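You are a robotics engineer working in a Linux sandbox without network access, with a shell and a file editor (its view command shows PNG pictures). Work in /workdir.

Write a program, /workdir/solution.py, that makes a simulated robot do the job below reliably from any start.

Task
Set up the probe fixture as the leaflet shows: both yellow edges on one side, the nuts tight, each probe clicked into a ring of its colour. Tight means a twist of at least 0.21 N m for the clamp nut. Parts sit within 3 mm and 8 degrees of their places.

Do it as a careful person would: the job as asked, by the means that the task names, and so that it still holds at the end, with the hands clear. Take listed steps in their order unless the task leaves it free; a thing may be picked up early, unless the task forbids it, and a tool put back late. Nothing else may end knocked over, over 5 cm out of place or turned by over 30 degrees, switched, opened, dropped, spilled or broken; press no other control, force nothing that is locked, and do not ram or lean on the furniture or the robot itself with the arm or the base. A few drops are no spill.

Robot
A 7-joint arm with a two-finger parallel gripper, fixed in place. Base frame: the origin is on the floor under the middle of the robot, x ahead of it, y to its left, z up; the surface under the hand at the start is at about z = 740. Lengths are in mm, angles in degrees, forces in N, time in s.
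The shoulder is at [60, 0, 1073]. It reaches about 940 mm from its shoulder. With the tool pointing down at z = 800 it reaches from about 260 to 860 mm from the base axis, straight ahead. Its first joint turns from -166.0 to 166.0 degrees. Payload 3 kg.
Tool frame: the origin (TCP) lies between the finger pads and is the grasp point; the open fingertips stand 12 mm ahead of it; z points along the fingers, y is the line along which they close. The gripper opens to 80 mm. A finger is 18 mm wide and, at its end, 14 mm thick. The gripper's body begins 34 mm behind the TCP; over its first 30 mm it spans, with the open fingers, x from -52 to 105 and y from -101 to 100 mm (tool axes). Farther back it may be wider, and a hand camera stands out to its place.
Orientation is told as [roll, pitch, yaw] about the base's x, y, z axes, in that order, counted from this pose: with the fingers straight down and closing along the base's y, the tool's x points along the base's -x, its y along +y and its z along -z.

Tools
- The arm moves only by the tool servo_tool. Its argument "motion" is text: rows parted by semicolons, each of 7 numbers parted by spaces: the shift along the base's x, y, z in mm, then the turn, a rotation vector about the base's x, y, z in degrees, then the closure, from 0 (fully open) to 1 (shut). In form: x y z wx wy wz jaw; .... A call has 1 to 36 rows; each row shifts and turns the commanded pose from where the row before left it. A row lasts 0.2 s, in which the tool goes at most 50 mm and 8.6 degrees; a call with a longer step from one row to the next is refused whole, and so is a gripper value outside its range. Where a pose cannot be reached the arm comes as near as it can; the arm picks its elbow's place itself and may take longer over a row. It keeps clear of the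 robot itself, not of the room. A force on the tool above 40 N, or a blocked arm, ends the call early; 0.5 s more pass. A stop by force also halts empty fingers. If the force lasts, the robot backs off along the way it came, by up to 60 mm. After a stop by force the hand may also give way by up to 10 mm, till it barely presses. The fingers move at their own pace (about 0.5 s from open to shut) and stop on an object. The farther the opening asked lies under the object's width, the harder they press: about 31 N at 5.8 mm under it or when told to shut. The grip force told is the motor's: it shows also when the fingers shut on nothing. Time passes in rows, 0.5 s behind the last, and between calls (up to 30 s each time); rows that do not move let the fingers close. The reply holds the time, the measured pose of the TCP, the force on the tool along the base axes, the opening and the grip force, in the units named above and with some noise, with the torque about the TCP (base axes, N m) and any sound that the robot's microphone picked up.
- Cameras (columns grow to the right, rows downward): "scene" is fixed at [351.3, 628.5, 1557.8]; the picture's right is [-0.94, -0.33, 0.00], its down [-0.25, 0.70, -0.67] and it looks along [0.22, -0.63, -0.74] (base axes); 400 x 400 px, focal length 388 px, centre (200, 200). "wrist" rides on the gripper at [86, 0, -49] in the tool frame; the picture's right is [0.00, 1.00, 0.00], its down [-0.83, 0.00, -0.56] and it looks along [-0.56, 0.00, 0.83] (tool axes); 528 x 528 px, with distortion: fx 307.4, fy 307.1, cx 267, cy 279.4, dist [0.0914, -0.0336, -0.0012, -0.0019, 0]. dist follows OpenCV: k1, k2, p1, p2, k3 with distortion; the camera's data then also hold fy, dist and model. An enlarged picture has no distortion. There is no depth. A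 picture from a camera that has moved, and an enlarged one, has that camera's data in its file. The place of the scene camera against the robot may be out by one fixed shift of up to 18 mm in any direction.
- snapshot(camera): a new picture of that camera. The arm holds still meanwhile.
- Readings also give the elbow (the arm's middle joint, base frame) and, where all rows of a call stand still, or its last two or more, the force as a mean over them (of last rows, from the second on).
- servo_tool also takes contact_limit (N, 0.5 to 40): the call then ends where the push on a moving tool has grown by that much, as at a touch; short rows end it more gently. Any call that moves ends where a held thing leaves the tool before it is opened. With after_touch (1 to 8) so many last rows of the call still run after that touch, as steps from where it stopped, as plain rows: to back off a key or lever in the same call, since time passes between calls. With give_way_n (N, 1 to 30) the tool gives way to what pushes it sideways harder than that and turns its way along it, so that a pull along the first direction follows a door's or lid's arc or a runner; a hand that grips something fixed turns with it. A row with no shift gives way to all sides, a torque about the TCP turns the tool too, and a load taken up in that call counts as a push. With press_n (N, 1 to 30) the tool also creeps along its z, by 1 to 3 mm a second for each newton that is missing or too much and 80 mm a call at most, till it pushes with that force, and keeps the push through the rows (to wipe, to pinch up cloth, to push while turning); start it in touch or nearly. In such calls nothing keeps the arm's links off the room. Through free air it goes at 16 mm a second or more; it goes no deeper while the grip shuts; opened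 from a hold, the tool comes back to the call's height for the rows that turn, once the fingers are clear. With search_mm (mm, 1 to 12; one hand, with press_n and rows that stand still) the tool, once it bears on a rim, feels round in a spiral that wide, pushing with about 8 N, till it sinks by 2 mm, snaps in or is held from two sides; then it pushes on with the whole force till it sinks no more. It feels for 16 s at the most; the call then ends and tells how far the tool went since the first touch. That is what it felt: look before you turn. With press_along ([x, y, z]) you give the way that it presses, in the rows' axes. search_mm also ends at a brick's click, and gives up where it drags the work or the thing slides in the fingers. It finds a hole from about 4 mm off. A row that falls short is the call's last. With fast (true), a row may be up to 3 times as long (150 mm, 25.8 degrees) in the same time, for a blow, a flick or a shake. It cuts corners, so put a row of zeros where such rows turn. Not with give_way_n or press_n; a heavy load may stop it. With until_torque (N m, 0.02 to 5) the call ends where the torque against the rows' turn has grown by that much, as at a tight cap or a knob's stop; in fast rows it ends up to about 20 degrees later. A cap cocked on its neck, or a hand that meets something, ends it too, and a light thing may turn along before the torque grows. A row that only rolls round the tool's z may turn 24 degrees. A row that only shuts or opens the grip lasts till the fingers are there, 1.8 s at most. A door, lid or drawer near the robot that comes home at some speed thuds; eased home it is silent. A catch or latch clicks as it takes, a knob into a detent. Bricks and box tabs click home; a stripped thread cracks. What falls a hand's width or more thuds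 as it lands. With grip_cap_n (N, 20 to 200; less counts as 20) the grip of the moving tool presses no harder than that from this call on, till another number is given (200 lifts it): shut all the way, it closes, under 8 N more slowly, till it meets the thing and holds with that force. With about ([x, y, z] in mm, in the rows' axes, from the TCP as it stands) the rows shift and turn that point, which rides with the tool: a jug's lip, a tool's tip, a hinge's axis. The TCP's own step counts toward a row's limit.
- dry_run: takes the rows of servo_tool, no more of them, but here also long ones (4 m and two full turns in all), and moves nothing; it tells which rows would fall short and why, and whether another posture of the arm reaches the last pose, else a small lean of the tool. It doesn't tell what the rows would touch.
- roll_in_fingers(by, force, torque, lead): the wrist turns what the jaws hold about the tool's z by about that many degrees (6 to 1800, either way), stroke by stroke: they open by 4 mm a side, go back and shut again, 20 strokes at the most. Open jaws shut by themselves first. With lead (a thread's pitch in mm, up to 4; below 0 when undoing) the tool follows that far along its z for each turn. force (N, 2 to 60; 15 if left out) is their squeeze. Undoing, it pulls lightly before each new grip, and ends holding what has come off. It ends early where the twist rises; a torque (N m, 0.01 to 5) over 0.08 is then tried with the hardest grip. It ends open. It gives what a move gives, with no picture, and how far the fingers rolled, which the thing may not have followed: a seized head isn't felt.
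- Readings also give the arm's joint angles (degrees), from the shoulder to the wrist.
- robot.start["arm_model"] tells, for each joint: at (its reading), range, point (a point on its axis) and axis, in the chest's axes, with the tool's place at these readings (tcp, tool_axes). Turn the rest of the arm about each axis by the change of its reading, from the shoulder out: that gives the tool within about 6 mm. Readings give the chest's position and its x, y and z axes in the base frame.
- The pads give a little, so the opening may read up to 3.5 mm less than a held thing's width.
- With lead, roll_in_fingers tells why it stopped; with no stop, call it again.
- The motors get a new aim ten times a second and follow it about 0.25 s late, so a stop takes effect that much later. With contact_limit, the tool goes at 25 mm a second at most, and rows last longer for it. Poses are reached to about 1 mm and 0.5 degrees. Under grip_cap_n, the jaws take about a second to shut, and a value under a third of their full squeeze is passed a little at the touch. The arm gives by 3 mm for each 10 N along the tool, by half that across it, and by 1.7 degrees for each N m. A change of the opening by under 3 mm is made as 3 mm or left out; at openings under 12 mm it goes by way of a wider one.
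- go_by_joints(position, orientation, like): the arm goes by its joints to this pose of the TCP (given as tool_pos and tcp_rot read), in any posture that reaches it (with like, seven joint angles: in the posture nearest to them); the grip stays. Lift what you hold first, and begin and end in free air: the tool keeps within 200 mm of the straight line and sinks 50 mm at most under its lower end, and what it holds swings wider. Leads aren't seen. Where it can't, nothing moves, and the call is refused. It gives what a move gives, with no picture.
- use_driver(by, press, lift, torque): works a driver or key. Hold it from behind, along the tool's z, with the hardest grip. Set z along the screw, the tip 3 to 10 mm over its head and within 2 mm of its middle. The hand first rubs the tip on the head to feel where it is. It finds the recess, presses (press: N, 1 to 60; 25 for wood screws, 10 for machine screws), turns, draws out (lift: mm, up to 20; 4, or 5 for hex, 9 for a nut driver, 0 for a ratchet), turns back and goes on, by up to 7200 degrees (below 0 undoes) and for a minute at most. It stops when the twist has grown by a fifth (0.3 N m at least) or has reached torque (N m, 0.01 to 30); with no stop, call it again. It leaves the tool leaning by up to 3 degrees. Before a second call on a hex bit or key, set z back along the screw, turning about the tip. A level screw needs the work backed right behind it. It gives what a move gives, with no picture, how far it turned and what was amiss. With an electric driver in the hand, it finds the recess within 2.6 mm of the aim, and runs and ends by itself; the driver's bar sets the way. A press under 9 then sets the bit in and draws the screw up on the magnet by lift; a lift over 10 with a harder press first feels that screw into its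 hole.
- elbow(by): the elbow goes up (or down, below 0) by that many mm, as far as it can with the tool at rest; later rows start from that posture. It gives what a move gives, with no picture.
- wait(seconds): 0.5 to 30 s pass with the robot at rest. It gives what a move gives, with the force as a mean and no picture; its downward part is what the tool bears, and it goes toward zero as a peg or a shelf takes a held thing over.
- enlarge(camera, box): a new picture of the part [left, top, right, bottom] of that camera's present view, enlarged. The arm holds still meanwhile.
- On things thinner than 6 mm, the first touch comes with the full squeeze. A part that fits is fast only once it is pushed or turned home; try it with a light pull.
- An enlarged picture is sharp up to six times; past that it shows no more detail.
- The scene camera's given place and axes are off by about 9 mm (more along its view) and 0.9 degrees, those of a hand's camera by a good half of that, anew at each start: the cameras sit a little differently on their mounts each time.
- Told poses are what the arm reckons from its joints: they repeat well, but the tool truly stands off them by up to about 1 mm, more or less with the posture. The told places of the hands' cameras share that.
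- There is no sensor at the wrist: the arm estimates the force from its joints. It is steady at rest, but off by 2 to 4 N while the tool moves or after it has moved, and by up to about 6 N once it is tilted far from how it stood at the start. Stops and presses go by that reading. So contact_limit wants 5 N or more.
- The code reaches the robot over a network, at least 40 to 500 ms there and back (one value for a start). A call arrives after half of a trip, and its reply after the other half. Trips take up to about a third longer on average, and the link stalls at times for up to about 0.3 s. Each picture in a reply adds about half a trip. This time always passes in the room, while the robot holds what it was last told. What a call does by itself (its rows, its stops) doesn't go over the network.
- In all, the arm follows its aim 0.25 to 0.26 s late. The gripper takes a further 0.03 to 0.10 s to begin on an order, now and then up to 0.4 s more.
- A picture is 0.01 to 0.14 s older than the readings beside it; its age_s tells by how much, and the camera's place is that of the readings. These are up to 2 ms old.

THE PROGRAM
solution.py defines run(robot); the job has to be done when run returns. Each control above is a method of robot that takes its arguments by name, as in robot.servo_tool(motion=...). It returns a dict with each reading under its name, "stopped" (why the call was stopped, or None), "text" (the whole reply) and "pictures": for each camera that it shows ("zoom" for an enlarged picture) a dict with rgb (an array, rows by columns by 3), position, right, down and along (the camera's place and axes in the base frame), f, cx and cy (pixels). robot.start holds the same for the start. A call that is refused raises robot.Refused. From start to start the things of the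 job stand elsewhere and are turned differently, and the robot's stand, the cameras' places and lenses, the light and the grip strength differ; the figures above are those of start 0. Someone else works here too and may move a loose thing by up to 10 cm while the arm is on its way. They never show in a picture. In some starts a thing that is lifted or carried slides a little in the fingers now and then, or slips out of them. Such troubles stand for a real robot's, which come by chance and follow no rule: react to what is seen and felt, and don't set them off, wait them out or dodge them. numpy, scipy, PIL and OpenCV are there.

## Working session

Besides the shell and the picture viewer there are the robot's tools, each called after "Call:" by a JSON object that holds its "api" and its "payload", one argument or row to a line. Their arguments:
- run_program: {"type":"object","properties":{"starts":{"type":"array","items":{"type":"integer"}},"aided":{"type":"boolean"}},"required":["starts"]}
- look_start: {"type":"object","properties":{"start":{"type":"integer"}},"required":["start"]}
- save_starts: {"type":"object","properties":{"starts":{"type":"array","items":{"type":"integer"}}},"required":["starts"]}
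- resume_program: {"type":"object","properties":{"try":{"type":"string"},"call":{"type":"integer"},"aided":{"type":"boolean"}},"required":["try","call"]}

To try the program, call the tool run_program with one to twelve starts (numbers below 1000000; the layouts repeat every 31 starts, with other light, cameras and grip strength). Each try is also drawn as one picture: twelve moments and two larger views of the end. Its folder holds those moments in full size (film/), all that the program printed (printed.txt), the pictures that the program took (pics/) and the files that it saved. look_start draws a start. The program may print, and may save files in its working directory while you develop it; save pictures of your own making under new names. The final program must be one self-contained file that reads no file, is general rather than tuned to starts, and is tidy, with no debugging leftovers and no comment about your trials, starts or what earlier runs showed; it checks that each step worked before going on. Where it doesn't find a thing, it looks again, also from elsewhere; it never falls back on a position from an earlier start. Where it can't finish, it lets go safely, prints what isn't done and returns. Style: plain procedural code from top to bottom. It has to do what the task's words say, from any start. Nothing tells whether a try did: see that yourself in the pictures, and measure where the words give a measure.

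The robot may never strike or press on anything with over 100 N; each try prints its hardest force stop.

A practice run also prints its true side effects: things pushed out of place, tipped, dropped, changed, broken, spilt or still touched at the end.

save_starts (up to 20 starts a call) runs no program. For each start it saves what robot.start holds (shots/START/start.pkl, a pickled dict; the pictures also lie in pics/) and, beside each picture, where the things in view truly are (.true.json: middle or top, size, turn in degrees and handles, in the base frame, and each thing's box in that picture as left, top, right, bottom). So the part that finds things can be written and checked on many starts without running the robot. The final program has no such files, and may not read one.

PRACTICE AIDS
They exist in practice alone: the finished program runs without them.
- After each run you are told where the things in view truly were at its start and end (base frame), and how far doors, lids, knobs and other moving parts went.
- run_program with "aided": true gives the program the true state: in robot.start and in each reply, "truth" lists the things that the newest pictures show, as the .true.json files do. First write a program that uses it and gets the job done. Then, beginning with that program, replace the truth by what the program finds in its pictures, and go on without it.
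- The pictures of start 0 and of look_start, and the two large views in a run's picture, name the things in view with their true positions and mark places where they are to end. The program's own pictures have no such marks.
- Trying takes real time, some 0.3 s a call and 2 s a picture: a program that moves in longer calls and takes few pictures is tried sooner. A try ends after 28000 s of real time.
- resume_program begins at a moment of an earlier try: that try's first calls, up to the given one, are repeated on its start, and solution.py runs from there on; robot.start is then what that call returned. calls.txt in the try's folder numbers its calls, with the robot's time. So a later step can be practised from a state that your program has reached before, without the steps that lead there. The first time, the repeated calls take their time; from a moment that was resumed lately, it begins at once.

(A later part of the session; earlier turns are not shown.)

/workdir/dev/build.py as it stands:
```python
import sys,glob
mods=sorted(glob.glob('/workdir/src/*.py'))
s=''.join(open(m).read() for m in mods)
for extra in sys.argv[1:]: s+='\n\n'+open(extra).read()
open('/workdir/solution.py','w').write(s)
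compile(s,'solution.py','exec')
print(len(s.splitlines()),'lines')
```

```bash
cd /workdir && cat src/55_room.py src/60_look.py
```

```text
# ---------------------------------------------------------------- keeping clear of things

def add_thing(kind, pose, colour=None, loose=True, merit=1.0):
    S.things.append(SimpleNamespace(kind=kind, pose=pose, colour=colour, loose=loose, merit=merit))
    return S.things[-1]


def forget(thing):
    S.things = [other for other in S.things if other is not thing]


def middle_of(thing):
    return carry(thing.pose, MIDDLES[thing.kind])


def models_but(*things):
    return [(MODELS[t.kind], t.pose) for t in S.things if all(t is not thing for thing in things)]


def bodies(solids):
    return [solid for solid in solids if solid.half.min() > 0.3]


@lru_cache(None)
def skin(kind):
    """Points on the edges of a thing's blocks and all over the sides of its rods."""
    points = []
    for solid in bodies(MODELS[kind]):
        if solid.round:
            radius, _, half = solid.half
            ring = spread(np.pi, min(3.0 / radius, 1.0))
            points.append([solid.middle + (radius * np.cos(a), radius * np.sin(a), z)
                           for a in ring for z in np.linspace(-half, half, int(half / 2) + 2)])
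        else:
            points += [solid_edges(solid, None, max(3.0, solid.half.max() / 20))[0], corners([solid])]
    return np.vstack(points)


def corners(solids):
    return np.vstack([solid.middle + solid.half * list(product(SIDES, repeat=3)) for solid in solids])


def floor_under(points):
    """The height of the table, or of a board, the base or the mounted plate where one lies under a point."""
    height = np.full(len(points), S.table)
    for thing in S.things:
        if thing.kind in ("base", "nest board", "probe board", "plate") and not thing.loose:
            slab = MODELS[thing.kind][0]
            over = (np.abs(carry(inverse(thing.pose), points)[:, :2]) < slab.half[:2] + 1.5).all(1)
            over &= points[:, 2] > thing.pose[2, 3] - 20
            height[over] = np.maximum(height[over], thing.pose[2, 3] + slab.middle[2] + slab.half[2])
    return height


def surroundings(*left_out):
    """What the hand must keep clear of: points on all things, and the broad faces apart."""
    things = [t for t in S.things if t.merit > 0.55 and all(t is not thing for thing in left_out)]
    slabs = [(solid, inverse(t.pose)) for t in things if t.kind in ("leaflet", "unit", "plate")
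             for solid in bodies(MODELS[t.kind])]
    return np.vstack([np.zeros((1, 3))] + [carry(t.pose, skin(t.kind)) for t in things]), slabs


def gap(solids, pose, scene, enough):
    """The least distance between some solids and the surroundings, counted up to enough."""
    points, slabs = scene
    ends = corners(solids)
    local = carry(inverse(pose), points)
    local = local[((local > ends.min(0) - enough) & (local < ends.max(0) + enough)).all(1)]
    gaps = [distance_to(solid, local).min() for solid in solids if len(local)]
    gaps += [distance_to(slab, carry(back @ pose, ends)).min() for slab, back in slabs]
    return min(gaps + [enough])


def headroom(points):
    return np.min(points[:, 2] - floor_under(points))


def lowest(pose):
    """The height of the lowest point of the hand and of what it holds."""
    points = corners(HAND_BODY + finger_solids(FULL_OPENING))
    if S.held:
        points = np.vstack([points, carry(S.grip, skin(S.held.kind))])
    return carry(pose, points)[:, 2].min()


def room(pose, scene, enough):
    """How far the hand and what it holds are from the surroundings."""
    free = gap(HAND_BODY + finger_solids(S.reading["gripper_width"]), pose, scene, enough)
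    return min(free, gap(bodies(MODELS[S.held.kind]), pose @ S.grip, scene, enough)) if S.held else free


def raised(pose, height):
    return shifted(pose, Z * max(height - pose[2, 3], 0))


def is_at(goal, shift=3.0, swing=2.5):
    return (np.linalg.norm(hand()[:3, 3] - goal[:3, 3]) < shift
            and np.linalg.norm(turn_between(hand(), goal)) < swing)


def crossing(goal):
    """The poses that lead straight up, across at the lowest safe height, and straight down to a pose."""
    scene, start = surroundings(S.held), hand()
    for height in S.table + np.arange(80, 420, 20):
        above, beyond = raised(start, height), raised(goal, height)
        across = [pose for pose in way([above, beyond]) if np.abs(pose - start)[:2].max() > 0.01]
        if all(lowest(pose) > S.table + 85 and room(pose, scene, 20) >= 20 for pose in across):
            return above, beyond, goal
    raise Trouble("there is no free way for the hand")


def travel(goal):
    poses = crossing(goal)
    contorted = abs(S.reading["joint angles"][2]) > 85 and not S.held
    if contorted or "short" in S.robot.dry_run(motion=rows(thinned(np.array(way(poses)), 37)))["text"]:
        swing_round(goal)
        poses = crossing(goal)
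    move(*poses)
    if not is_at(goal):
        raise Trouble("the arm did not get to its pose")


def swing_round(goal):
    """Changes the arm's posture, high above the table, for a plain one that reaches a pose."""
    def aloft(pose):
        inward = unit((S.shoulder - pose[:3, 3]) * [1, 1, 0]) * (distance_out(pose[:3, 3]) - 480)
        return frame(raised(shifted(pose, inward), S.table + 300)[:3, 3], attitude(yaw_and_lean(pose, 0)[0]))

    move(raised(hand(), S.table + 220), aloft(hand()))
    told = nudged(aloft(goal), -S.reading_offset)
    keep(S.robot.go_by_joints(
        position=told[:3, 3].tolist(), like=[outward(goal[:3, 3]), 5, 0, 115, 0, 60, -float(posture(goal)[1])],
        orientation=Rotation.from_matrix(told[:3, :3] @ DOWN).as_euler("xyz", degrees=True).tolist()))


def standoff(pose, opening):
    """The shift by which the hand best leaves a pose: straight up, or back along the fingers."""
    scene, solids = surroundings(), HAND_BODY + finger_solids(opening)
    return max(Z * 40, pose[:3, 2] * -45, key=lambda by: min(
        gap(solids, shifted(pose, share * by + Z * up), scene, 1.5)
        for share, up in ((0.2, 0), (0.4, 0), (0.7, 0), (1, 0), (1, 20), (1, 40))))


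# ---------------------------------------------------------------- finding the things

# kind, which of its directions is up, level and depth of the edges seen from above, step and span of yaw, grain
RESTS = [("plate", Z, 10, 1, 3, 360, 3.0), ("unit", Z, 57, 2, 6, 180, 2.0), ("jaw", Z, 20, 1, 8, 360, 2.0),
         ("nut", Z, 17, 1, 360, 360, 1.3), ("nut", X, 0, 14, 15, 360, 1.3),
         ("nut", unit((0.8, 0, 0.6)), 10, 14, 20, 360, 1.3), ("probe", X, 0, 6, 10, 360, 1.3),
         ("tube", Z, 70, 1, 360, 360, 1.3), ("tube", X, 0, 9, 8, 180, 2.0)]
RARE_RESTS = [("jaw", X, 17, 8, 8, 180, 2.0), ("jaw", -X, 10, 1, 8, 180, 2.0), ("jaw", Y, 37, 1, 10, 360, 1.3),
              ("unit", -Z, 0, 1, 6, 180, 2.0), ("unit", X, 43, 1, 6, 360, 2.0), ("unit", Y, 27, 1, 6, 360, 2.0),
              ("unit", -Y, 27, 1, 6, 360, 2.0), ("nut", -Z, -3, 4, 360, 360, 1.3), ("probe", -Z, -10, 10, 360, 360, 1.3)]
NEEDED = {("jaw", None): 2, ("unit", None): 1, ("tube", None): 2, ("plate", None): 1, ("nut", None): 2,
          **Counter(("probe", colour) for colour, _, _ in RINGS)}
SURE, URGENT = 0.6, 2.0
TILES = [(315, 40), (-315, 40), (120, -130), (-120, -130), (430, -140), (-430, -140), (0, 90),
         (480, 190), (-480, 190), (200, 170), (-200, 170), (0, -260)]


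def resting(kind, up, height):
    """The pose of a thing that lies at a height with one of its directions up."""
    return frame(Z * (height - np.min(skin(kind) @ up)), axis_frame(np.zeros(3), up)[:3, :3].T)


def look(place, radius, distance, slant, heading=None, unlike=(), subject=None):
    """Takes a picture of a place, as nearly from the wanted direction as the arm can."""
    scene, blockers, choices = surroundings(S.held), models_but(subject, S.held), []
    wide = radius > 0.4 * distance
    for aside, steep, off_fingers in product(range(-90, 210, 30), range(8, 57, 8), (22,) if wide else (12, 24)):
        pose = viewpoint(place, distance, outward(place) + aside, steep, off_fingers)
        eye = carry(pose, MOUNT[:3, 3])
        cost = abs(steep - slant) / 12 + np.linalg.norm(turn_between(hand(), pose)) / 150
        if heading is not None:
            cost += angle(turn(Z * heading) @ X, (place - eye) * [1, 1, 0]) / 25
        cost += sum(max(42 - angle(eye - place, view.told[:3, 3] - place), 0) / 5 for view in unlike)
        choices.append((cost + posture(pose)[0], pose, eye))
    best = (np.inf, None)
    for cost, pose, eye in sorted(choices, key=lambda choice: choice[0]):
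        if cost >= best[0]:
            break
        if lowest(pose) > S.table + 85 and room(pose, scene, 25) >= 25:
            if subject:
                cost += 4 * obscured(subject.kind, subject.pose, eye, blockers)
            best = min(best, (cost, pose), key=lambda choice: choice[0])
    if best[1] is None:
        raise Trouble("the camera cannot get a view of the place")
    travel(best[1])
    return take(around(place, radius) * [1, 1, 0] + Z * place[2] if wide else around(place, radius))


def find_base():
    for heading in likely_headings():
        place = S.shoulder * [1, 1, 0] + turn(Z * heading) @ X * 590 + Z * (S.table + DECK)
        travel(viewpoint(place, 480, heading, 22, 20))
        view = take()
        S.table_colour = plain_colour(view.image)
        poses = turned_about(frame(Z * S.table), 4)
        for _, pose in spot(chart(view, place, 360, 3.0), "base", Z, DECK, 1, poses, 3, 0.15):
            pose, score = fit("base", pose, [view], [8, 8, 0.1, 0, 0, 3], [5, 3, 2, 2])
            if score > 0.5 and colour_match("base", pose, [view])[0] > 0.25:
                return add_thing("base", pose, loose=False), view
    raise Trouble("the base is not to be seen")


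def calibrate(base, overview):
    """Learns how the camera sits on the hand, from the base seen from all sides and from the finger pads."""
    place, heading = carry(base.pose, (0, 0, 35)), outward(base.pose[:3, 3])
    outline = carry(base.pose, [*product((-120, 120), (-70, 70), (0, DECK)), (-100, 0, 120), (100, 0, 120)])
    views = []
    for aside, slant, distance in ((0, 12, 310), (-80, 32, 300), (0, 50, 270), (80, 32, 300)):
        travel(viewpoint(place, distance, heading + aside, slant, np.clip(slant, 16, 30) - 2))
        views.append(take(outline))
    pose, slack = base.pose, [8, 8, 5, 0, 0, 2]
    for roam, reaches in ((18, [3, 2]), (5, [2, 1.5, 1, 1])):
        pose, _ = fit("base", pose, views, slack, reaches, roam=roam, mount_slack=[4, 4, 4, 0.5, 0.5, 0.5])
    for reach in (2.5, 1, 1):
        _, pads = fit("pads", hand_in(overview), [overview], [0] * 6, [reach, 0.7 * reach, 0.7],
                      mount_slack=[4, 4, 4, 0, 0, 0])
        pose, score = fit("base", pose, views, slack, [2, 1.2, 1], mount_slack=[0, 0, 0, 0.5, 0.5, 0.5])
    base.pose, S.table = pose, pose[2, 3]
    if min(pads, score) < 0.6:
        raise Trouble("the camera could not be calibrated")
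    return views


def find_leaflet(views):
    found = [judged("leaflet", S.base.pose @ frame((x, 213, 5), turn(X * 60)), views,
                    [10, 10, 2, 2, 2, 3], [10, 7, 5, 3, 2]) for x in range(-130, 131, 13)]
    add_thing("leaflet", max(found, key=lambda item: item[0])[1], loose=False)


def find_board(view, place):
    poses = turned_about(frame(Z * S.table, turn(Z * -30) @ S.base.pose[:3, :3]), 3, 61)
    found = [(*fit(kind, pose, [view], [6, 6, 0, 0, 0, 2], [4, 3, 2, 1.5], roam=8), kind)
             for _, pose in spot(chart(view, place, 230, 4.0), "board", Z, BOARD_TOP, 1, poses, 2, 0.15)
             for kind in ("nest board", "probe board")]
    pose, score, kind = max(found, key=lambda item: item[1], default=(None, 0, None))
    if score > 0.4 and all(thing.kind != kind for thing in S.things):
        add_thing(kind, pose, loose=False)


def judged(kind, pose, views, slack, reaches, others=(), roam=0.0):
    """Fits a thing, and gives its merit by edges and colours, its pose and its colour."""
    pose, score = fit(kind, pose, views, slack, reaches, others, roam)
    match, colour = colour_match(kind, pose, views, others)
    return score * np.sqrt(match), pose, colour


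def survey(place, radius=225, wanted=None):
    """Takes stock anew of the loose things on a level round a place, and searches harder for a wanted kind."""
    level, place = place[2], place + Z * 10
    view = look(place, radius, 1.4 * radius + 120, 16)
    eye, S.table_colour = camera(view)[:3, 3], plain_colour(view.image)
    if sum("board" in thing.kind for thing in S.things) < 2:
        find_board(view, place)

    def in_view(point):
        return (np.abs(point - place)[:2].max() < radius and in_picture(view, project(view, point), 25)
                and unobstructed(view, point[None], [])[0])

    found = []
    for thing in [t for t in S.things if t.loose and in_view(middle_of(t))]:
        merit = judged(thing.kind, thing.pose, [view], [2, 2, 3, 4, 4, 4], [3, 2, 1.2], models_but(thing))[0]
        there = merit > 0.27 or obscured(thing.kind, thing.pose, eye, models_but(thing)) > 0.25
        if not there or thing.merit < SURE:
            forget(thing)
        if there and thing.merit < SURE:
            found.append((thing.merit, thing.pose, thing.colour, thing.kind))
    fixed = [(MODELS[thing.kind], thing.pose) for thing in S.things if not thing.loose]
    sheets = {grain: chart(view, place, radius + 25, grain) for *_, grain in RESTS}
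    for kind, up, top, band, step, span, grain in RESTS + [rest for rest in RARE_RESTS if rest[0] == wanted]:
        poses = turned_about(resting(kind, up, level + 4), step, span)
        guesses = [grounded(kind, pose, eye) for _, pose in spot(sheets[grain], kind, up, top, band, poses, 40, 0.22)]
        guesses = [pose for pose in guesses if in_view(carry(pose, MIDDLES[kind]))
                   and not explained(kind, pose, 1.0, eye)][:20 if kind in ROUND else 6]
        if kind == "jaw":
            guesses += [turned_round(kind, pose) for pose in guesses]
        if kind == "probe":
            guesses += [board.pose @ frame((x, y, 28 - PIN_LENGTH)) for board in S.things for x, y in SOCKETS
                        if board.kind == "probe board" and in_view(carry(board.pose, (x, y, 38)))]
        found += [(*judged(kind, pose, [view], [3, 3, 3, 6, 6, 6], [2.5, 2, 1.5, 1.2], fixed), kind) for pose in guesses]
        admit([find for find in found if find[0] > 0.72], eye)
    admit([find for find in found if find[0] > (0.33 if find[3] == wanted else 0.42)], eye)


def grounded(kind, pose, eye):
    """A pose slid along the line of sight till the thing rests on what is under it."""
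    middle = carry(pose, MIDDLES[kind])
    drop = carry(pose, skin(kind))[:, 2].min() - floor_under(middle[None])[0]
    return shifted(pose, on_level(eye, middle, middle[2] - drop) - middle)


def turned_round(kind, pose):
    middle = frame(carry(pose, MIDDLES[kind]))
    return middle @ flat_frame(0, 0, 0, 180) @ inverse(middle) @ pose


def obscured(kind, pose, eye, others):
    """The share of a thing's upper half that other things hide from an eye."""
    points = carry(pose, thinned(skin(kind), 60))
    return covered(others, eye, points[points[:, 2] >= np.median(points[:, 2])]).mean()


def admit(finds, eye):
    """Adds finds to the known things, and drops doubtful ones of a kind that is complete."""
    for merit, pose, colour, kind in sorted(finds, key=lambda find: -find[0]):
        dud = any(k == kind and np.linalg.norm(place - carry(pose, MIDDLES[kind])) < 12 for k, place in S.duds)
        if not (dud and merit < 0.75) and not explained(kind, pose, merit, eye):
            add_thing(kind, pose, colour, merit=merit)
    sure = Counter((thing.kind, thing.colour) for thing in S.things if thing.merit > SURE)
    S.things = [t for t in S.things if t.merit > SURE or sure[t.kind, t.colour] < NEEDED.get((t.kind, t.colour), 0)]


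def explained(kind, pose, merit, eye):
    """Whether what was taken for a thing is rather a part of one that is known."""
    middle = carry(pose, MIDDLES[kind])
    beneath = on_level(eye, middle, max(middle[2] - 12, floor_under(middle[None])[0] + 2))
    points = carry(pose, thinned(skin(kind), 100))
    for thing in S.things:
        back = inverse(thing.pose)
        if thing.kind == kind and np.linalg.norm(middle_of(thing) - middle) < 11:
            return True
        if thing.kind in MIDDLES and np.linalg.norm(middle_of(thing) - middle) < 150:
            solids = bodies(MODELS[thing.kind])
            if any(np.mean(distance_to(solid, carry(back, points)) < -2) > 0.1 for solid in solids):
                return True
        for label in [solid for solid in MODELS[thing.kind] if solid.colour == "label"]:
            under = carry(back, on_level(eye, middle, carry(thing.pose, label.middle)[2]))
            if kind in ("tube", "jaw") and merit < 0.72 and distance_to(label, under) < 6:
                return True
    return (obscured(kind, pose, eye, models_but()) > 0.45
            or merit < 0.7 and covered(models_but(), eye, beneath[None])[0])


def stock(kind, colour, least=0.0):
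    things = [t for t in S.things if t.loose and (t.kind, t.colour) == (kind, colour) and t.merit > least]
    return sorted(things, key=lambda thing: -thing.merit)


def take_stock():
    for x, y in TILES[:7]:
        survey(carry(S.base.pose, (x, y, 0)))
        if all(len(stock(*key, SURE)) >= count for key, count in NEEDED.items()):
            break


def other_lies(thing):
    """Poses that a thing might have in place of the one it was first taken to have."""
    middle = middle_of(thing)
    if thing.kind == "nut":
        turns = [turn(Z * yaw) @ turn(Y * tilt) for tilt in (0, 28, 55, 90, 125, 180)
                 for yaw in range(0, 360 if tilt % 180 else 1, 30)]
    else:
        turns = [turn(20 * axis) @ thing.pose[:3, :3] for axis in (X, -X, Y, -Y, Z / 2, -Z / 2, 9 * Z)]
    return [frame(middle - axes @ MIDDLES[thing.kind], axes) for axes in turns]


def label_side(pose, views):
    """The unit's pose, turned half round if its label proves to be on the other side."""
    votes = 0.0
    for view, side in product(views, SIDES):
        places = carry(pose, [(x, side * 27, z) for x in range(-30, 31, 5) for z in (40, 44, 48)])
        facing = side * pose[:3, 1] @ unit(camera(view)[:3, 3] - places[0])
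        tone = tones(sample(view.image, project(view, places)[None])[0])
        votes += max(facing - 0.1, 0) * side * (np.mean(tone[:, 0] > 0.4) - 0.25)
    return pose @ flat_frame(0, 0, 0, 180 * (votes > 0))


def examine(thing):
    """Measures a loose thing and its neighbours closely from two sides; tells if it is there."""
    place = middle_of(thing)
    size = np.linalg.norm(skin(thing.kind) - MIDDLES[thing.kind], axis=1).max()
    radius, heading = size + 35, None
    if thing.kind == "unit":
        across = thing.pose[:3, 1]
        heading = bearing(across * np.sign(across @ (place - S.shoulder)))
    views = [look(place, radius, 130 + 1.7 * radius, 32, heading, subject=thing)]
    views.append(look(place, radius, 130 + 1.7 * radius, 16, unlike=views, subject=thing))
    for each in [thing] + [t for t in S.things if t.loose and t is not thing]:
        if each is thing or all(in_picture(view, project(view, middle_of(each)), 70) for view in views):
            others, slack = models_but(each), [4, 4, 4, 8, 8, 8]
            best = judged(each.kind, each.pose, views, slack, [2.5, 2, 1.5, 1, 0.7], others, roam=8)
            if best[0] < 0.75 and each is thing:
                tries = [judged(each.kind, pose, views, slack, [2.5, 2, 1.5], others, roam=8)
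                         for pose in other_lies(each)]
                tries = [judged(each.kind, pose, views, slack, [2, 1.5, 1, 0.7], others)
                         for _, pose, _ in sorted(tries, key=lambda item: -item[0])[:4]]
                best = max(tries + [best], key=lambda item: item[0])
            if best[0] > 0.5:
                each.merit, each.pose, each.colour = best
            elif each is thing or each.merit < SURE:
                S.duds.append((each.kind, middle_of(each)))
                forget(each)
                if each is thing:
                    return False
    if thing.kind == "unit":
        thing.pose = label_side(thing.pose, views)
    return True


def search_plan(near):
    """Where to survey for a thing, nearest places first, and how widely."""
    tiles = sorted(carry(S.base.pose, [(x, y, 0) for x, y in TILES]), key=lambda tile: np.linalg.norm(tile - near))
    tops = [carry(t.pose, (0, 0, PLATE_TOP - PLATE_FOOT)) for t in S.things if t.kind == "plate" and not t.loose]
    return ([(near * [1, 1, 0] + Z * S.table, 160)] + [(top, 130) for top in tops]
            + [(tile, radius) for radius in (225, 160) for tile in tiles])


def locate(kind, colour, near=None, but=()):
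    """Finds a loose thing of a kind: where it was last seen, round that place, or anywhere."""
    kit = carry(S.base.pose, (*TILES[kind not in ("nut", "probe")], 0))
    places = search_plan(kit if near is None else near)
    for _ in range(80):
        known = [t for t in stock(kind, colour) if all(t is not other for other in but)]
        if known:
            thing, place = known[0], middle_of(known[0])
            trusted = thing.merit > SURE
            if examine(thing) and thing.colour == colour:
                return thing
            if trusted:
                survey(*search_plan(place)[0], kind)
        elif places:
            survey(*places.pop(0), kind)
        else:
            break
    S.duds = []
    raise Trouble(f"no {colour + ' ' if colour else ''}{kind} is to be seen")
```

```bash
cd /workdir && cat src/65_plan.py src/70_job.py
```

```text
# ---------------------------------------------------------------- choosing grasps

Grip = namedtuple("Grip", "axis width patch aims cost")
Plan = namedtuple("Plan", "cost hand source width spare goal")
PAD_MIDDLE, PLAY, STEEPEST = 3.25, 2.0, 49.0


def grip(axis, width, spans, aims, cost=0.0):
    """A way to hold a thing: the line of closing, the width, where the pads may bear, where to aim them."""
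    patch = np.array(list(product(*(np.linspace(a, b, int((b - a) / 1.5) + 1) for a, b in spans))))
    return Grip(axis, width, patch, list(product(*aims)), cost)


GRIPS = {
    "jaw": [grip(Y, 73.6, [(-9, 23), (0, 0), (1, 19)], [(3, 10, 16), [0], (11, 15)], 0.3),
            grip(X, 20, [(0, 0), (-28, 28), (1, 19)], [[0], (0, -8, 8, -15, 15), (11, 15)]),
            grip(Z, 20, [(-9, 9), (-36, 36), (10, 10)], [[0], (0, -15, 15, -28, 28), [10]])],
    "unit": [grip(Y, 55.5, [(-42, 42), (0, 0), (35, 57)], [(0, -12, 12), [0], (45, 49)]),
             grip(Y, 55.5, [(-42, 42), (0, 0), (1, 34)], [(0, -30, 30), [0], (10, 22)], 1.0),
             grip(Z, 58, [(-42, 42), (-26, 26), (29, 29)], [(0, -30, 30), (-16, 16), [29]], 1.0)],
    "tube": [grip(Y, 18, [(0, 0), (0, 0), (0, 70)], [[0], [0], (6, 12, 20, 35, 50, 58, 64)])],
    "plate": [grip(Y, 56, [(-99, 99), (0, 0), (1, 9)], [range(-90, 91, 15), [0], [7]])]
    + [grip(turn(X * roll) @ Y, 56.8, [(-99, 99), (0, 0), (5, 5)], [range(-90, 91, 15), [0], [7]], abs(roll) / 6)
       for roll in (10, -10, 16, -16)],
    "nut": [grip(Y, 28, [(0, 0), (0, 0), (6, 17)], [[0], [0], (12, 14)])],
    "probe": [grip(Y, 12, [(0, 0), (0, 0), (19, 44)], [[0], [0], (14, 17, 21, 26, 32, 36, 39, 42, 46, 49)]),
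              grip(Y, 4, [(0, 0), (0, 0), (3, 19)], [[0], [0], (3, 7)], 1.5)],
}
# The directions that are up as a thing lies on the table, by how many more times it has to be put down.
TURNINGS = {"jaw": [[Z], [X, -X, Y]], "unit": [[Z], [X, -X], [Y, -Y, -Z]], "tube": [[Z], [X]], "plate": [[Z]],
            "nut": [[Z], [X], [-Z]], "probe": [[X]]}
TOLERABLE_LEVER = {"jaw": 40, "unit": 12, "tube": 90, "plate": 30, "nut": 40, "probe": 40}


def alike(kind, pose, step=15):
    """A pose, or for a round thing its turns about its own axis that the fingers can meet."""
    if kind not in ROUND:
        return [pose]
    upright = abs(pose[2, 2]) > 0.9
    pose = axis_frame(pose[:3, 3], pose[:3, 2])
    return [pose @ flat_frame(0, 0, 0, yaw) for yaw in range(0, 360, step if upright else 180)]


def lean_cost(pose):
    lean = angle(pose[:3, 2], -Z)
    return 0.7 * (lean / 45) ** 2 + lean / 150 if lean < STEEPEST else np.inf


def grasps(kind, pose):
    """All grasps of a thing that keep the fingertips off its support, each with a cost, cheapest first."""
    found = []
    for source, way_to_hold, tilt in product(alike(kind, pose), GRIPS[kind], np.arange(0, 360, 7.5)):
        for y in [way_to_hold.axis] + [-way_to_hold.axis] * (kind not in ROUND):
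            z = turn(y * tilt) @ axis_frame(np.zeros(3), y)[:3, 0]
            axes = source[:3, :3] @ np.column_stack([np.cross(y, z), y, z])
            if abs(axes[2, 1]) > 0.45 or axes[2, 2] > -np.cos(np.radians(STEEPEST)):
                continue
            tips = corners(finger_solids(way_to_hold.width, PLAY)[::3]) @ axes.T
            patch = carry(source, way_to_hold.patch)
            for aim in way_to_hold.aims:
                place = carry(source, aim) - PAD_MIDDLE * axes[:, 2]
                place[2] += max(1.0 - headroom(place + tips), 0)
                on_pad = (patch - place) @ axes
                touched = patch[(np.abs(on_pad[:, 0]) <= 9) & (np.abs(on_pad[:, 2] - PAD_MIDDLE) <= 8.75)]
                extent = np.linalg.norm(np.ptp(touched, axis=0)) if len(touched) else 0
                if extent > 2.9:
                    lever = np.linalg.norm(touched.mean(0) - carry(source, MIDDLES[kind]))
                    cost = way_to_hold.cost + 6 / extent + lever / TOLERABLE_LEVER[kind]
                    found.append((cost + lean_cost(frame(place, axes)), frame(place, axes), source, way_to_hold.width))
    return sorted(found, key=lambda grasp: grasp[0])


def hand_cost(pose, width, scene):
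    """How hard a pose is on the arm and how close it comes to things, and the room beside the fingers."""
    strain = posture(pose)[0]
    if np.isinf(strain):
        return np.inf, 0
    solids = finger_solids(width, PLAY)
    fingers = gap(solids, pose, scene, 9)
    if fingers < 0.6 or headroom(carry(pose, corners(solids))) < 0.3:
        return np.inf, 0
    body = min(gap(HAND_BODY, pose, scene, 14), headroom(carry(pose, corners(HAND_BODY[:-1]))))
    if body < 3:
        return np.inf, 0
    return strain + max(4 - fingers, 0) ** 2 / 8 + max(14 - body, 0) ** 2 / 100, fingers


def best_move(thing, pose, goals, upright=False):
    """The cheapest grasp by which a thing gets from a pose to one of some goals, each with its cost."""
    scene, own, ends = surroundings(thing), (skin(thing.kind), []), {}
    best = Plan(np.inf, *[None] * 5)
    for cost, at, source, width in grasps(thing.kind, pose):
        if cost >= best.cost:
            break
        on_thing = inverse(source) @ at
        key = (np.round(on_thing, 1) + 0.0).tobytes()
        if key not in ends:
            ends[key] = (np.inf, None)
            centred = on_thing[2, 2] < -0.9995 and np.hypot(*on_thing[:2, 3]) < 0.7
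            if centred >= upright and gap(HAND_BODY + finger_solids(width + 2 * PLAY), on_thing, own, 2) > 1.5:
                choices = [(extra + lean_cost(goal @ on_thing), goal) for extra, goal in goals]
                for extra, goal in sorted(choices, key=lambda choice: choice[0]):
                    if extra >= min(ends[key][0], best.cost - cost):
                        break
                    total = extra + hand_cost(goal @ on_thing, width, scene)[0]
                    ends[key] = min(ends[key], (total, goal), key=lambda end: end[0])
        extra, goal = ends[key]
        if cost + extra < best.cost:
            here, spare = hand_cost(at, width, scene)
            here += 2 * sum(np.linalg.norm(at[:3, 3] - failed[:3, 3]) < 10 and angle(at[:3, 2], failed[:3, 2]) < 15
                            and abs(at[:3, 1] @ failed[:3, 1]) > 0.9 for failed in S.failed_grasps)
            if cost + extra + here < best.cost:
                best = Plan(cost + extra + here, at, source, width, spare, goal)
    return best


def free_spot(thing):
    """A bare place on the table, near the robot, where a thing can be put down and taken anew."""
    points = surroundings(thing)[0]
    size = np.linalg.norm((skin(thing.kind) - MIDDLES[thing.kind])[:, :2], axis=1).max()
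    spots = carry(S.base.pose, list(product(range(-160, 161, 40), (-135, -165, -195), [0])))
    free = [min(np.linalg.norm((points - spot)[:, :2], axis=1).min(), max(size + 30, 80))
            - abs(distance_out(spot) - 450) / 8 - np.linalg.norm(spot - S.base.pose[:3, 3]) / 20 for spot in spots]
    return spots[np.argmax(free)]


def laid_down(kind, spot, up, yaw, tip=0):
    """The pose of a thing on the table at a spot, maybe still tipped a little."""
    pose = frame(axes=turn(Z * yaw) @ turn(Y * tip)) @ resting(kind, up, 0)
    return shifted(pose, spot - carry(pose, MIDDLES[kind]) * [1, 1, 0] - Z * carry(pose, skin(kind))[:, 2].min())


def by_way_of_table(thing, goals, upright):
    """The cheapest way to put a thing down so that it is a step nearer to being taken for its goals."""
    kind, spot = thing.kind, free_spot(thing)
    for ups in TURNINGS[kind]:
        stops = []
        for up in ups:
            on_end = kind in ROUND and abs(up[2]) == 1
            for yaw in range(0, 1 if on_end else 360, 30):
                rest = laid_down(kind, spot, up, yaw)
                onward = best_move(thing, rest, goals, upright).cost
                stops += [(onward, pose) for pose in either_way(kind, rest)]
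                if kind == "nut" and on_end:
                    stops += [(onward + 0.5, laid_down(kind, spot, up, spin, tip))
                              for tip in (15, -15) for spin in range(0, 360, 15)]
        goals, upright = [stop for stop in stops if np.isfinite(stop[0])], False
        plan = best_move(thing, thing.pose, goals)
        if np.isfinite(plan.cost):
            break
    return plan


def either_way(kind, pose):
    """All poses in which a thing looks and serves the same."""
    poses = alike(kind, pose)
    if kind in ("tube", "jaw"):
        over = frame(Z * 2 * MIDDLES[kind][2], turn(X * 180))
        poses += [each @ over for each in poses]
    return poses


# ---------------------------------------------------------------- picking and placing

# How far above its seat a thing first meets what guides it there.
ENTRY = {"jaw": DOWEL_TOP - DECK, "unit": 20, "tube": POST_TOP - DECK, "plate": POST_TOP - PLATE_FOOT,
         "nut": POST_TOP - PLATE_TOP}
THREAD, PITCH, TWIST = 7.0, 1.25, 0.35
SOCKET_DEPTH, CLICK_FORCE = 10.0, 24.0


def close_view(points):
    return take(np.vstack([points + 8, points - 8]))


def settle(goal):
    for _ in range(3):
        miss = goal[:3, 3] - hand()[:3, 3]
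        if np.hypot(*miss[:2]) < 0.4 and is_at(goal, 1.5, 0.5):
            break
        move(shifted(goal, -0.1 * unit(miss)), step=3, swing=1)


def lower(goal, limit=8, step=5.0):
    """Goes to a pose below, stopping at a touch; tells how far above it the hand has stopped."""
    move(goal, step=step, contact_limit=limit)
    return hand()[2, 3] - goal[2, 3]


def rise(by):
    move(shifted(hand(), Z * by), step=15)


def holds():
    return S.held is not None and -4.5 < S.reading["gripper_width"] - S.held_width < 2.5


def pick(thing, plan):
    S.opening = min(plan.width + 2 * PLAY + np.clip(plan.spare - 1, 0, 8), FULL_OPENING)
    back = standoff(plan.hand, S.opening)
    travel(shifted(plan.hand, back))
    view = close_view(carry(plan.source, skin(thing.kind)))
    pose, score = fit(thing.kind, plan.source, [view], [3, 3, 0.2, 0.3, 0.3, 4], [2.5, 1.5, 1, 0.7],
                      models_but(thing), roam=6)
    S.failed_grasps.append(plan.hand)
    if score < 0.45:
        raise Trouble(f"the {thing.kind} is no longer where it was")
    goal = pose @ inverse(plan.source) @ plan.hand
    if thing.kind in ROUND and abs(pose[2, 2]) > 0.9:
        goal = shifted(plan.hand, carry(pose, MIDDLES[thing.kind]) - carry(plan.source, MIDDLES[thing.kind]))
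    goal[2, 3] += max(1.0 - headroom(carry(goal, corners(finger_solids(S.opening)))), 0)
    thing.pose = pose
    settle(shifted(goal, back))
    if lower(goal) > 2.0:
        move(shifted(goal, back), step=15)
        survey(*search_plan(middle_of(thing))[0])
        raise Trouble(f"the fingers met something beside the {thing.kind}")
    miss = carry(inverse(hand()), goal[:3, 3]) * [1, 0, 1]
    S.held, S.held_width, S.grip = thing, plan.width, shifted(inverse(plan.hand) @ plan.source, miss)
    set_fingers(0)
    if holds():
        rise(30)
    if not holds():
        raise Trouble(f"the fingers did not keep the {thing.kind}")
    S.failed_grasps.pop()


def measure_grip(view):
    """Measures how the thing sits between the fingers; tells if that has worked."""
    kind, at = S.held.kind, hand_in(view)
    ways = np.kron(np.eye(2), at[:3, :3]) @ np.diag([2, 0.15, 2, 0.6, 4, 0.3])
    best = (None, 0.0)
    for swing, roam in [(0, 0)] + [(swing, 10) for swing in (0, 8, -8, 18, -18, 30, -30)]:
        guess = at @ frame(axes=turn(Y * swing)) @ S.grip
        best = max(best, fit(kind, guess, [view], ways, [2, 1.2, 0.8, 0.5], roam=roam), key=lambda item: item[1])
        if best[1] > 0.7:
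            break
    if best[1] > 0.5:
        S.grip = inverse(at) @ best[0]
    return best[1] > 0.5 and holds()


def let_go():
    thing, S.held = S.held, None
    if thing:
        thing.pose = hand() @ S.grip
        width = max(S.reading["gripper_width"], S.held_width)
        spare = gap(finger_solids(width, PLAY), hand(), surroundings(thing), 9)
        set_fingers(width + 2 * PLAY + np.clip(spare - 1, 0, 6))
    move(shifted(hand(), standoff(hand(), S.opening)), step=15)


def put_down(goal):
    travel(shifted(goal, Z * 20) @ inverse(S.grip))
    measure_grip(close_view(carry(hand() @ S.grip, skin(S.held.kind))))
    at = goal @ inverse(S.grip)
    at[2, 3] += max(0.5 - headroom(carry(at, corners(finger_solids(S.held_width)))), 0)
    lower(at, step=3)
    let_go()


def find_again(thing):
    """Seeks a thing that has got away, and makes it the next of its kind to be dealt with."""
    forget(thing)
    locate(thing.kind, thing.colour, middle_of(thing), stock(thing.kind, thing.colour, SURE)).merit = URGENT


def fetch(thing, goals):
    """Gets a thing into the hand in a grasp that suits one of the goals, and gives that goal."""
    kind, upright = thing.kind, thing.kind == "nut"
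    for turns in range(4):
        plan = best_move(thing, thing.pose, goals, upright)
        detour = by_way_of_table(thing, goals, upright) if plan.cost > (6 if turns else 3.2) else plan
        if np.isinf(min(plan.cost, detour.cost)):
            thing.merit = SURE + 0.01
            S.things = [other for other in S.things if other.merit > SURE]
            raise Trouble(f"the hand cannot get at the {kind}")
        if plan.cost <= detour.cost:
            pick(thing, plan)
            return plan.goal
        pick(thing, detour)
        put_down(detour.goal)
        if not examine(thing):
            find_again(thing)
            break
    raise Trouble(f"the {kind} does not lie as it was put down")


def line_up(goal, guide, entry):
    """Brings the held thing just over what guides it to its goal; gives the hand's pose for the goal."""
    thing = S.held
    travel(shifted(goal, Z * (entry + 14)) @ inverse(S.grip))
    view = close_view(np.vstack([carry(hand() @ S.grip, skin(thing.kind)), around(goal[:3, 3] + Z * entry, 25)]))
    if not measure_grip(view):
        raise Trouble(f"the {thing.kind} has slipped")
    thing.pose = hand() @ S.grip
    seen, score = fit(guide.kind, guide.pose, [view], [0.5, 0.5, 0.2, 0, 0, 0.2], [1.5, 1, 0.7], models_but(guide))
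    at = (seen @ inverse(guide.pose) @ goal if score > 0.45 else goal) @ inverse(S.grip)
    move(shifted(at, Z * (entry + 3)), step=5, swing=2)
    settle(shifted(at, Z * (entry + 3)))
    return at


def insert(goal, guide, entry):
    """Lowers the held thing to its goal, feeling its way where it catches; gives the hand's pose there."""
    for _ in range(3):
        at = line_up(goal, guide, entry)
        if lower(shifted(at, Z * max(entry - 6, 0)), step=1.5) < 1.5:
            lower(shifted(at, -Z * 2), step=3.5)
        for _ in range(3):
            left = hand()[2, 3] - at[2, 3]
            if left < 2.0 and holds():
                return at
            stay(2, press_n=8, search_mm=3, press_along=[0, 0, -1])
            if hand()[2, 3] - at[2, 3] > left - 1:
                break
        if not holds():
            break
        move(shifted(hand(), Z * (at[2, 3] + entry + 10 - hand()[2, 3])), step=8)
    raise Trouble(f"the {S.held.kind} does not go in")


def as_it_lies(thing, seat):
    return min(either_way(thing.kind, seat), key=lambda pose: np.linalg.norm(turn_between(thing.pose, pose)))


def lies_at(thing, seat, above=2.3):
    """Whether a thing is known to be in its seat, or no higher over it than told."""
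    seat = as_it_lies(thing, seat)
    off = middle_of(thing) - carry(seat, MIDDLES[thing.kind])
    askew = max(angle(thing.pose[:3, k], seat[:3, k]) for k in ([2] if thing.kind in ROUND else [0, 2]))
    return np.hypot(*off[:2]) < 2.5 and -5 < off[2] < above and askew < 5


def confirm(thing, seat, guide):
    """Looks whether a thing sits where it belongs; if not, it is the next to be dealt with again."""
    seat = as_it_lies(thing, seat)
    size = np.linalg.norm(skin(thing.kind) - MIDDLES[thing.kind], axis=1).max()
    view = look(middle_of(thing), size + 15, 170 + size, 32, subject=thing)
    seen, score = fit(guide.kind, guide.pose, [view], [1, 1, 0.3, 0, 0, 0.2], [2.5, 1.5, 1, 0.7], models_but(guide))
    error = seen @ inverse(guide.pose) if score > 0.5 else np.eye(4)
    start = error @ shifted(seat, Z * (middle_of(thing) - carry(seat, MIDDLES[thing.kind]))[2])
    pose, score = fit(thing.kind, start, [view], [0.4, 0.4, 3, 2, 2, 1], [3, 2, 1.2, 0.8], models_but(thing))
    thing.pose = inverse(error) @ pose
    if score < 0.5 or not lies_at(thing, seat):
        thing.merit = URGENT
        raise Trouble(f"the {thing.kind} does not sit in its place")
    thing.pose, thing.loose, thing.merit = seat, False, 1.0


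def mount(kind, seat):
    thing = locate(kind, None)
    if not lies_at(thing, seat):
        insert(fetch(thing, [(0, pose) for pose in either_way(kind, seat)]), S.base, ENTRY[kind])
        let_go()
    confirm(thing, seat, S.base)
    return thing


def plumb_over(place, yaws, opening):
    """The easiest pose with the fingers straight down at a place, at one of some yaws against the base."""
    scene = surroundings(*[thing for thing in S.things if thing.loose])
    poses = [frame(place, attitude(bearing(S.base.pose[:3, 0]) + yaw)) for yaw in yaws]
    return min(poses, key=lambda pose: hand_cost(shifted(pose, Z * 3), opening, scene)[0])


def run_down(seat):
    """Turns the nut between the fingers down its post till the twist rises; tells if it has."""
    for _ in range(6):
        reply = keep(S.robot.roll_in_fingers(by=900, force=15, torque=TWIST, lead=PITCH))
        S.opening = reply["gripper_width"]
        height = max((hand() @ S.grip)[2, 3], seat[2, 3])
        centred = frame((*seat[:2, 3], height + S.grip[2, 3]), attitude(yaw_and_lean(hand(), 0)[0]))
        move(centred, step=3, swing=1)
        if reply["stopped"]:
            return "twist" in reply["stopped"]
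    return False


def screw_on(seat, plate):
    nut = locate("nut", None)
    if lies_at(nut, seat, THREAD + 2):
        at = plumb_over(carry(nut.pose, (0, 0, 20)), range(0, 360, 30), 40)
        S.opening = 40
        travel(shifted(at, Z * 30))
        settle(shifted(at, Z * 30))
        lower(at)
        S.held, S.held_width, S.grip = nut, 28, inverse(hand()) @ nut.pose
    else:
        goal = fetch(nut, [(0, pose) for pose in either_way("nut", seat)])
        insert(shifted(goal, Z * THREAD), S.base, ENTRY["nut"] - THREAD)
    tight = run_down(seat)
    let_go()
    if not tight:
        nut.merit = URGENT
        raise Trouble("the nut does not get tight")
    confirm(nut, seat, plate)


def snaps(at):
    """Pushes firmly down to a pose; tells if something was heard to snap home."""
    return "snap" in move(shifted(at, -Z * 9), step=2, contact_limit=CLICK_FORCE)["text"]


def press_home(probe, seat):
    at = plumb_over(carry(seat, (0, 0, PROBE_LENGTH + 12)), (90, -90), 0)
    S.opening = 0
    travel(shifted(at, Z * 30))
    settle(shifted(at, Z * 30))
    move(shifted(at, Z * (probe.pose[2, 3] - seat[2, 3] + 4)), step=5, contact_limit=8)
    snaps(at)
    probe.pose = seat
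    rise(35)


def plug(colour, seat, plate):
    probe, home = locate("probe", colour), False
    if not lies_at(probe, seat, SOCKET_DEPTH + 4):
        goal = fetch(probe, [(up / 8, shifted(pose, Z * up)) for pose in either_way("probe", seat) for up in (0, 4, 7)])
        up = goal[2, 3] - seat[2, 3]
        at = insert(shifted(goal, Z * (SOCKET_DEPTH - up)), plate, PIN_LENGTH - SOCKET_DEPTH)
        at = shifted(at, Z * (up - SOCKET_DEPTH))
        if up < 1:
            home = snaps(at)
            move(at, step=3)
        else:
            lower(at, limit=12, step=2)
        let_go()
    if not home:
        press_home(probe, seat)
    confirm(probe, seat, plate)


def set_down():
    """Puts down on the table whatever is still between the fingers, and opens them."""
    if S.held and S.opening == 0 and S.reading["gripper_width"] > 1:
        rise(30)
        pose = hand() @ S.grip
        pose = shifted(pose, free_spot(S.held) - carry(pose, MIDDLES[S.held.kind]) * [1, 1, 0])
        put_down(shifted(pose, Z * (S.table - carry(pose, skin(S.held.kind))[:, 2].min())))
    elif S.held:
        let_go()


def attempt(step, *arguments):
    """Takes a step, and after a mishap frees the hand, finds what it held, and takes the step anew."""
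    for left in range(6, -1, -1):
        try:
            thing = S.held
            if thing:
                set_down()
                find_again(thing)
            return step(*arguments)
        except (Trouble, S.robot.Refused) as mishap:
            if not left:
                raise Trouble(mishap) from None


def begin(robot):
    start = robot.start
    S.robot, S.reading, S.reading_offset, S.opening = robot, start, np.zeros(6), FULL_OPENING
    S.lens, S.mount_error = start["pictures"]["wrist"], np.eye(4)
    S.shoulder = np.add(start["arm_model"]["point"][1], start["chest position"])
    S.table, S.signatures, S.things, S.held, S.duds, S.failed_grasps = 740.0, {}, [], None, [], []


def get_bearings():
    S.things, S.mount_error = [], np.eye(4)
    S.base, overview = find_base()
    find_leaflet([overview] + calibrate(S.base, overview))
    take_stock()


def build(todo):
    """Takes the leaflet's steps in their order, striking each from the list."""
    attempt(get_bearings)
    base = S.base.pose
    for side in SIDES:
        attempt(mount, "jaw", base @ flat_frame(side * DOWEL_X, 0, DECK, 90 + 90 * side))
    todo.pop(0)
    attempt(mount, "unit", base @ frame(Z * DECK))
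    todo.pop(0)
    for side in SIDES:
        attempt(mount, "tube", base @ frame((side * POST_X, 0, DECK)))
    todo.pop(0)
    plate = attempt(mount, "plate", base @ frame(Z * PLATE_FOOT))
    todo.pop(0)
    for side in SIDES:
        attempt(screw_on, base @ frame((side * POST_X, 0, PLATE_TOP)), plate)
    todo.pop(0)
    for colour, x, y in RINGS:
        attempt(plug, colour, plate.pose @ frame((x, y, PLATE_TOP - PLATE_FOOT - PIN_LENGTH)), plate)
        todo.pop(0)


def withdraw():
    """Sets down whatever is still held, and takes the hand well clear."""
    try:
        set_down()
    except (Trouble, S.robot.Refused):
        if holds():
            lower(shifted(hand(), Z * (S.table - hand()[2, 3])))
        let_go()
    move(raised(hand(), S.table + 260))


def run(robot):
    todo = ["jaws", "unit", "tubes", "plate", "nuts"] + [f"{colour} probe" for colour, _, _ in RINGS]
    begin(robot)
    try:
        build(todo)
    except Trouble as trouble:
        print(f"Not done: {', '.join(todo)}; {trouble}.")
    withdraw()
```

```bash
cd /workdir && python dev/build.py dev/log.py && cat dev/lib.py dev/t17.py dev/ed.py dev/sim.py; nproc; free -g
```

```text
1778 lines
import pickle,json,time,glob,sys,os
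from scipy.optimize import least_squares
src=''.join(open(m).read() for m in sorted(glob.glob('/workdir/src/*.py')))
exec(src)
from PIL import Image
np.set_printoptions(suppress=True,precision=2,linewidth=160)
def init():
    S.shoulder=np.array([60,0,1073.]); S.table=740.; S.signatures={}; S.mount_error=np.eye(4); S.reading_offset=np.zeros(6)
init()
def load(path):
    d=pickle.load(open(path,'rb'))
    V=[]
    for v in d['views']:
        v=SimpleNamespace(**v); v.raw=v.image; v.image=cv2.GaussianBlur(v.raw.astype(np.float32),(0,0),0.9); V.append(v)
    d['views']=V
    return d
def draw(view,items,scale=2,step=2.0,img=None):
    im=cv2.resize(view.raw,None,fx=scale,fy=scale,interpolation=cv2.INTER_CUBIC) if img is None else img
    eye=camera(view)[:3,3]
    for it in items:
        kind,pose=it[:2]; col=it[2] if len(it)>2 else (255,0,255)
        p,_=visible_edges(MODELS[kind],carry(inverse(pose),eye),step)
        for q in (project(view,carry(pose,p))+0.5)*scale-0.5:
            if 0<=q[0]<im.shape[1] and 0<=q[1]<im.shape[0]: im[int(round(q[1])):int(round(q[1]))+1,int(round(q[0])):int(round(q[0]))+1]=col
    return im
def montage(ims,cols,out,size=None):
    if size: ims=[cv2.resize(i,(size,size),interpolation=cv2.INTER_AREA) for i in ims]
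    while len(ims)%cols: ims.append(np.zeros_like(ims[0]))
    Image.fromarray(np.vstack([np.hstack(ims[i:i+cols]) for i in range(0,len(ims),cols)])).save(out)
def restore(path):
    init(); vars(S).update(pickle.load(open(path,'rb')))
def loc(T): Q=inverse(S.base.pose)@T; return f'{Q[:3,3].round(1)} z{Q[:3,2].round(2)} yaw{bearing(Q[:3,0]):.0f}'
def show(p): return (round(p.cost,2),p.hand is not None and (p.width,round(p.spare,1),loc(p.hand),loc(p.goal@inverse(p.source)@p.hand)))
def why(pose,width,scene):
    so=finger_solids(width,PLAY)
    return np.array([*posture(pose)[:2],gap(so,pose,scene,9),headroom(carry(pose,corners(so))),gap(HAND_BODY,pose,scene,14),headroom(carry(pose,corners(HAND_BODY[:-1])))]).round(1)
exec(open('/workdir/dev/lib.py').read())
restore('runs/021_start0/end.pkl'); B=S.base.pose; S.failed_grasps=[]
def chain(th,goals):
    up=th.kind=='nut'
    for k in range(5):
        t=time.time(); p=best_move(th,th.pose,goals,up); d=by_way_of_table(th,goals,up) if p.cost>(6 if k else 3.2) else p
        q=p if p.cost<=d.cost else d
        print('  ','direct' if q is p else 'via',show(q),round(time.time()-t,1),'s')
        if q is p or q.hand is None: break
        th.pose=q.goal
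        if th.kind=='nut' and abs(th.pose[2,2])>.9: th.pose=laid_down('nut',middle_of(th)*[1,1,0]+Z*S.table,Z*np.sign(th.pose[2,2]),0)
th=stock('nut',None)[0]; print(loc(th.pose))
G=[(0,p) for p in either_way('nut',B@frame((86,0,94)))]
chain(th,G)
th.pose=laid_down('nut',carry(B,(250,100,8)),-Z,0); print('upside'); chain(th,G)
S.things=[t for t in S.things if t.kind not in('plate','tube','nut')]
u=[t for t in S.things if t.kind=='unit'][0]; u.loose=True
for up in (X,Y,-Z):
    u.pose=laid_down('unit',carry(B,(-300,0,8)),up,40); print('unit',up); chain(u,[(0,B@frame(Z*14))])
forget(u); j=[t for t in S.things if t.kind=='jaw'][0]; seat=j.pose; j.loose=True
for up in (X,-X,Y):
    j.pose=laid_down('jaw',carry(B,(-300,0,8)),up,40); print('jaw',up); chain(j,[(0,p) for p in either_way('jaw',seat)])
def sub(path,a,b,cnt=1):
    path='/workdir/src/'+path if not path.startswith('dev') else '/workdir/'+path
    s=open(path).read(); assert a in s,(path,a); open(path,'w').write(s.replace(a,b,cnt))
def between(path,a,b,new):
    path='/workdir/src/'+path if not path.startswith('dev') else '/workdir/'+path
    s=open(path).read(); i=s.index(a); j=s.index(b,i) if b else len(s); open(path,'w').write(s[:i]+new+s[j:])
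# offline layout from truth
exec(open('/workdir/dev/lib.py').read())
def truth(s):
    T={}
    for f in ('scene','wrist'):
        for t in json.load(open(f'/workdir/shots/{s}/pics/000_{f}.true.json'))['things']: T[(t['name'],tuple(t['centre']))]=t
    return list(T.values())
2
               total        used        free      shared  buff/cache   available
Mem:               3           0           3           0           0           3
Swap:              0           0           0
```

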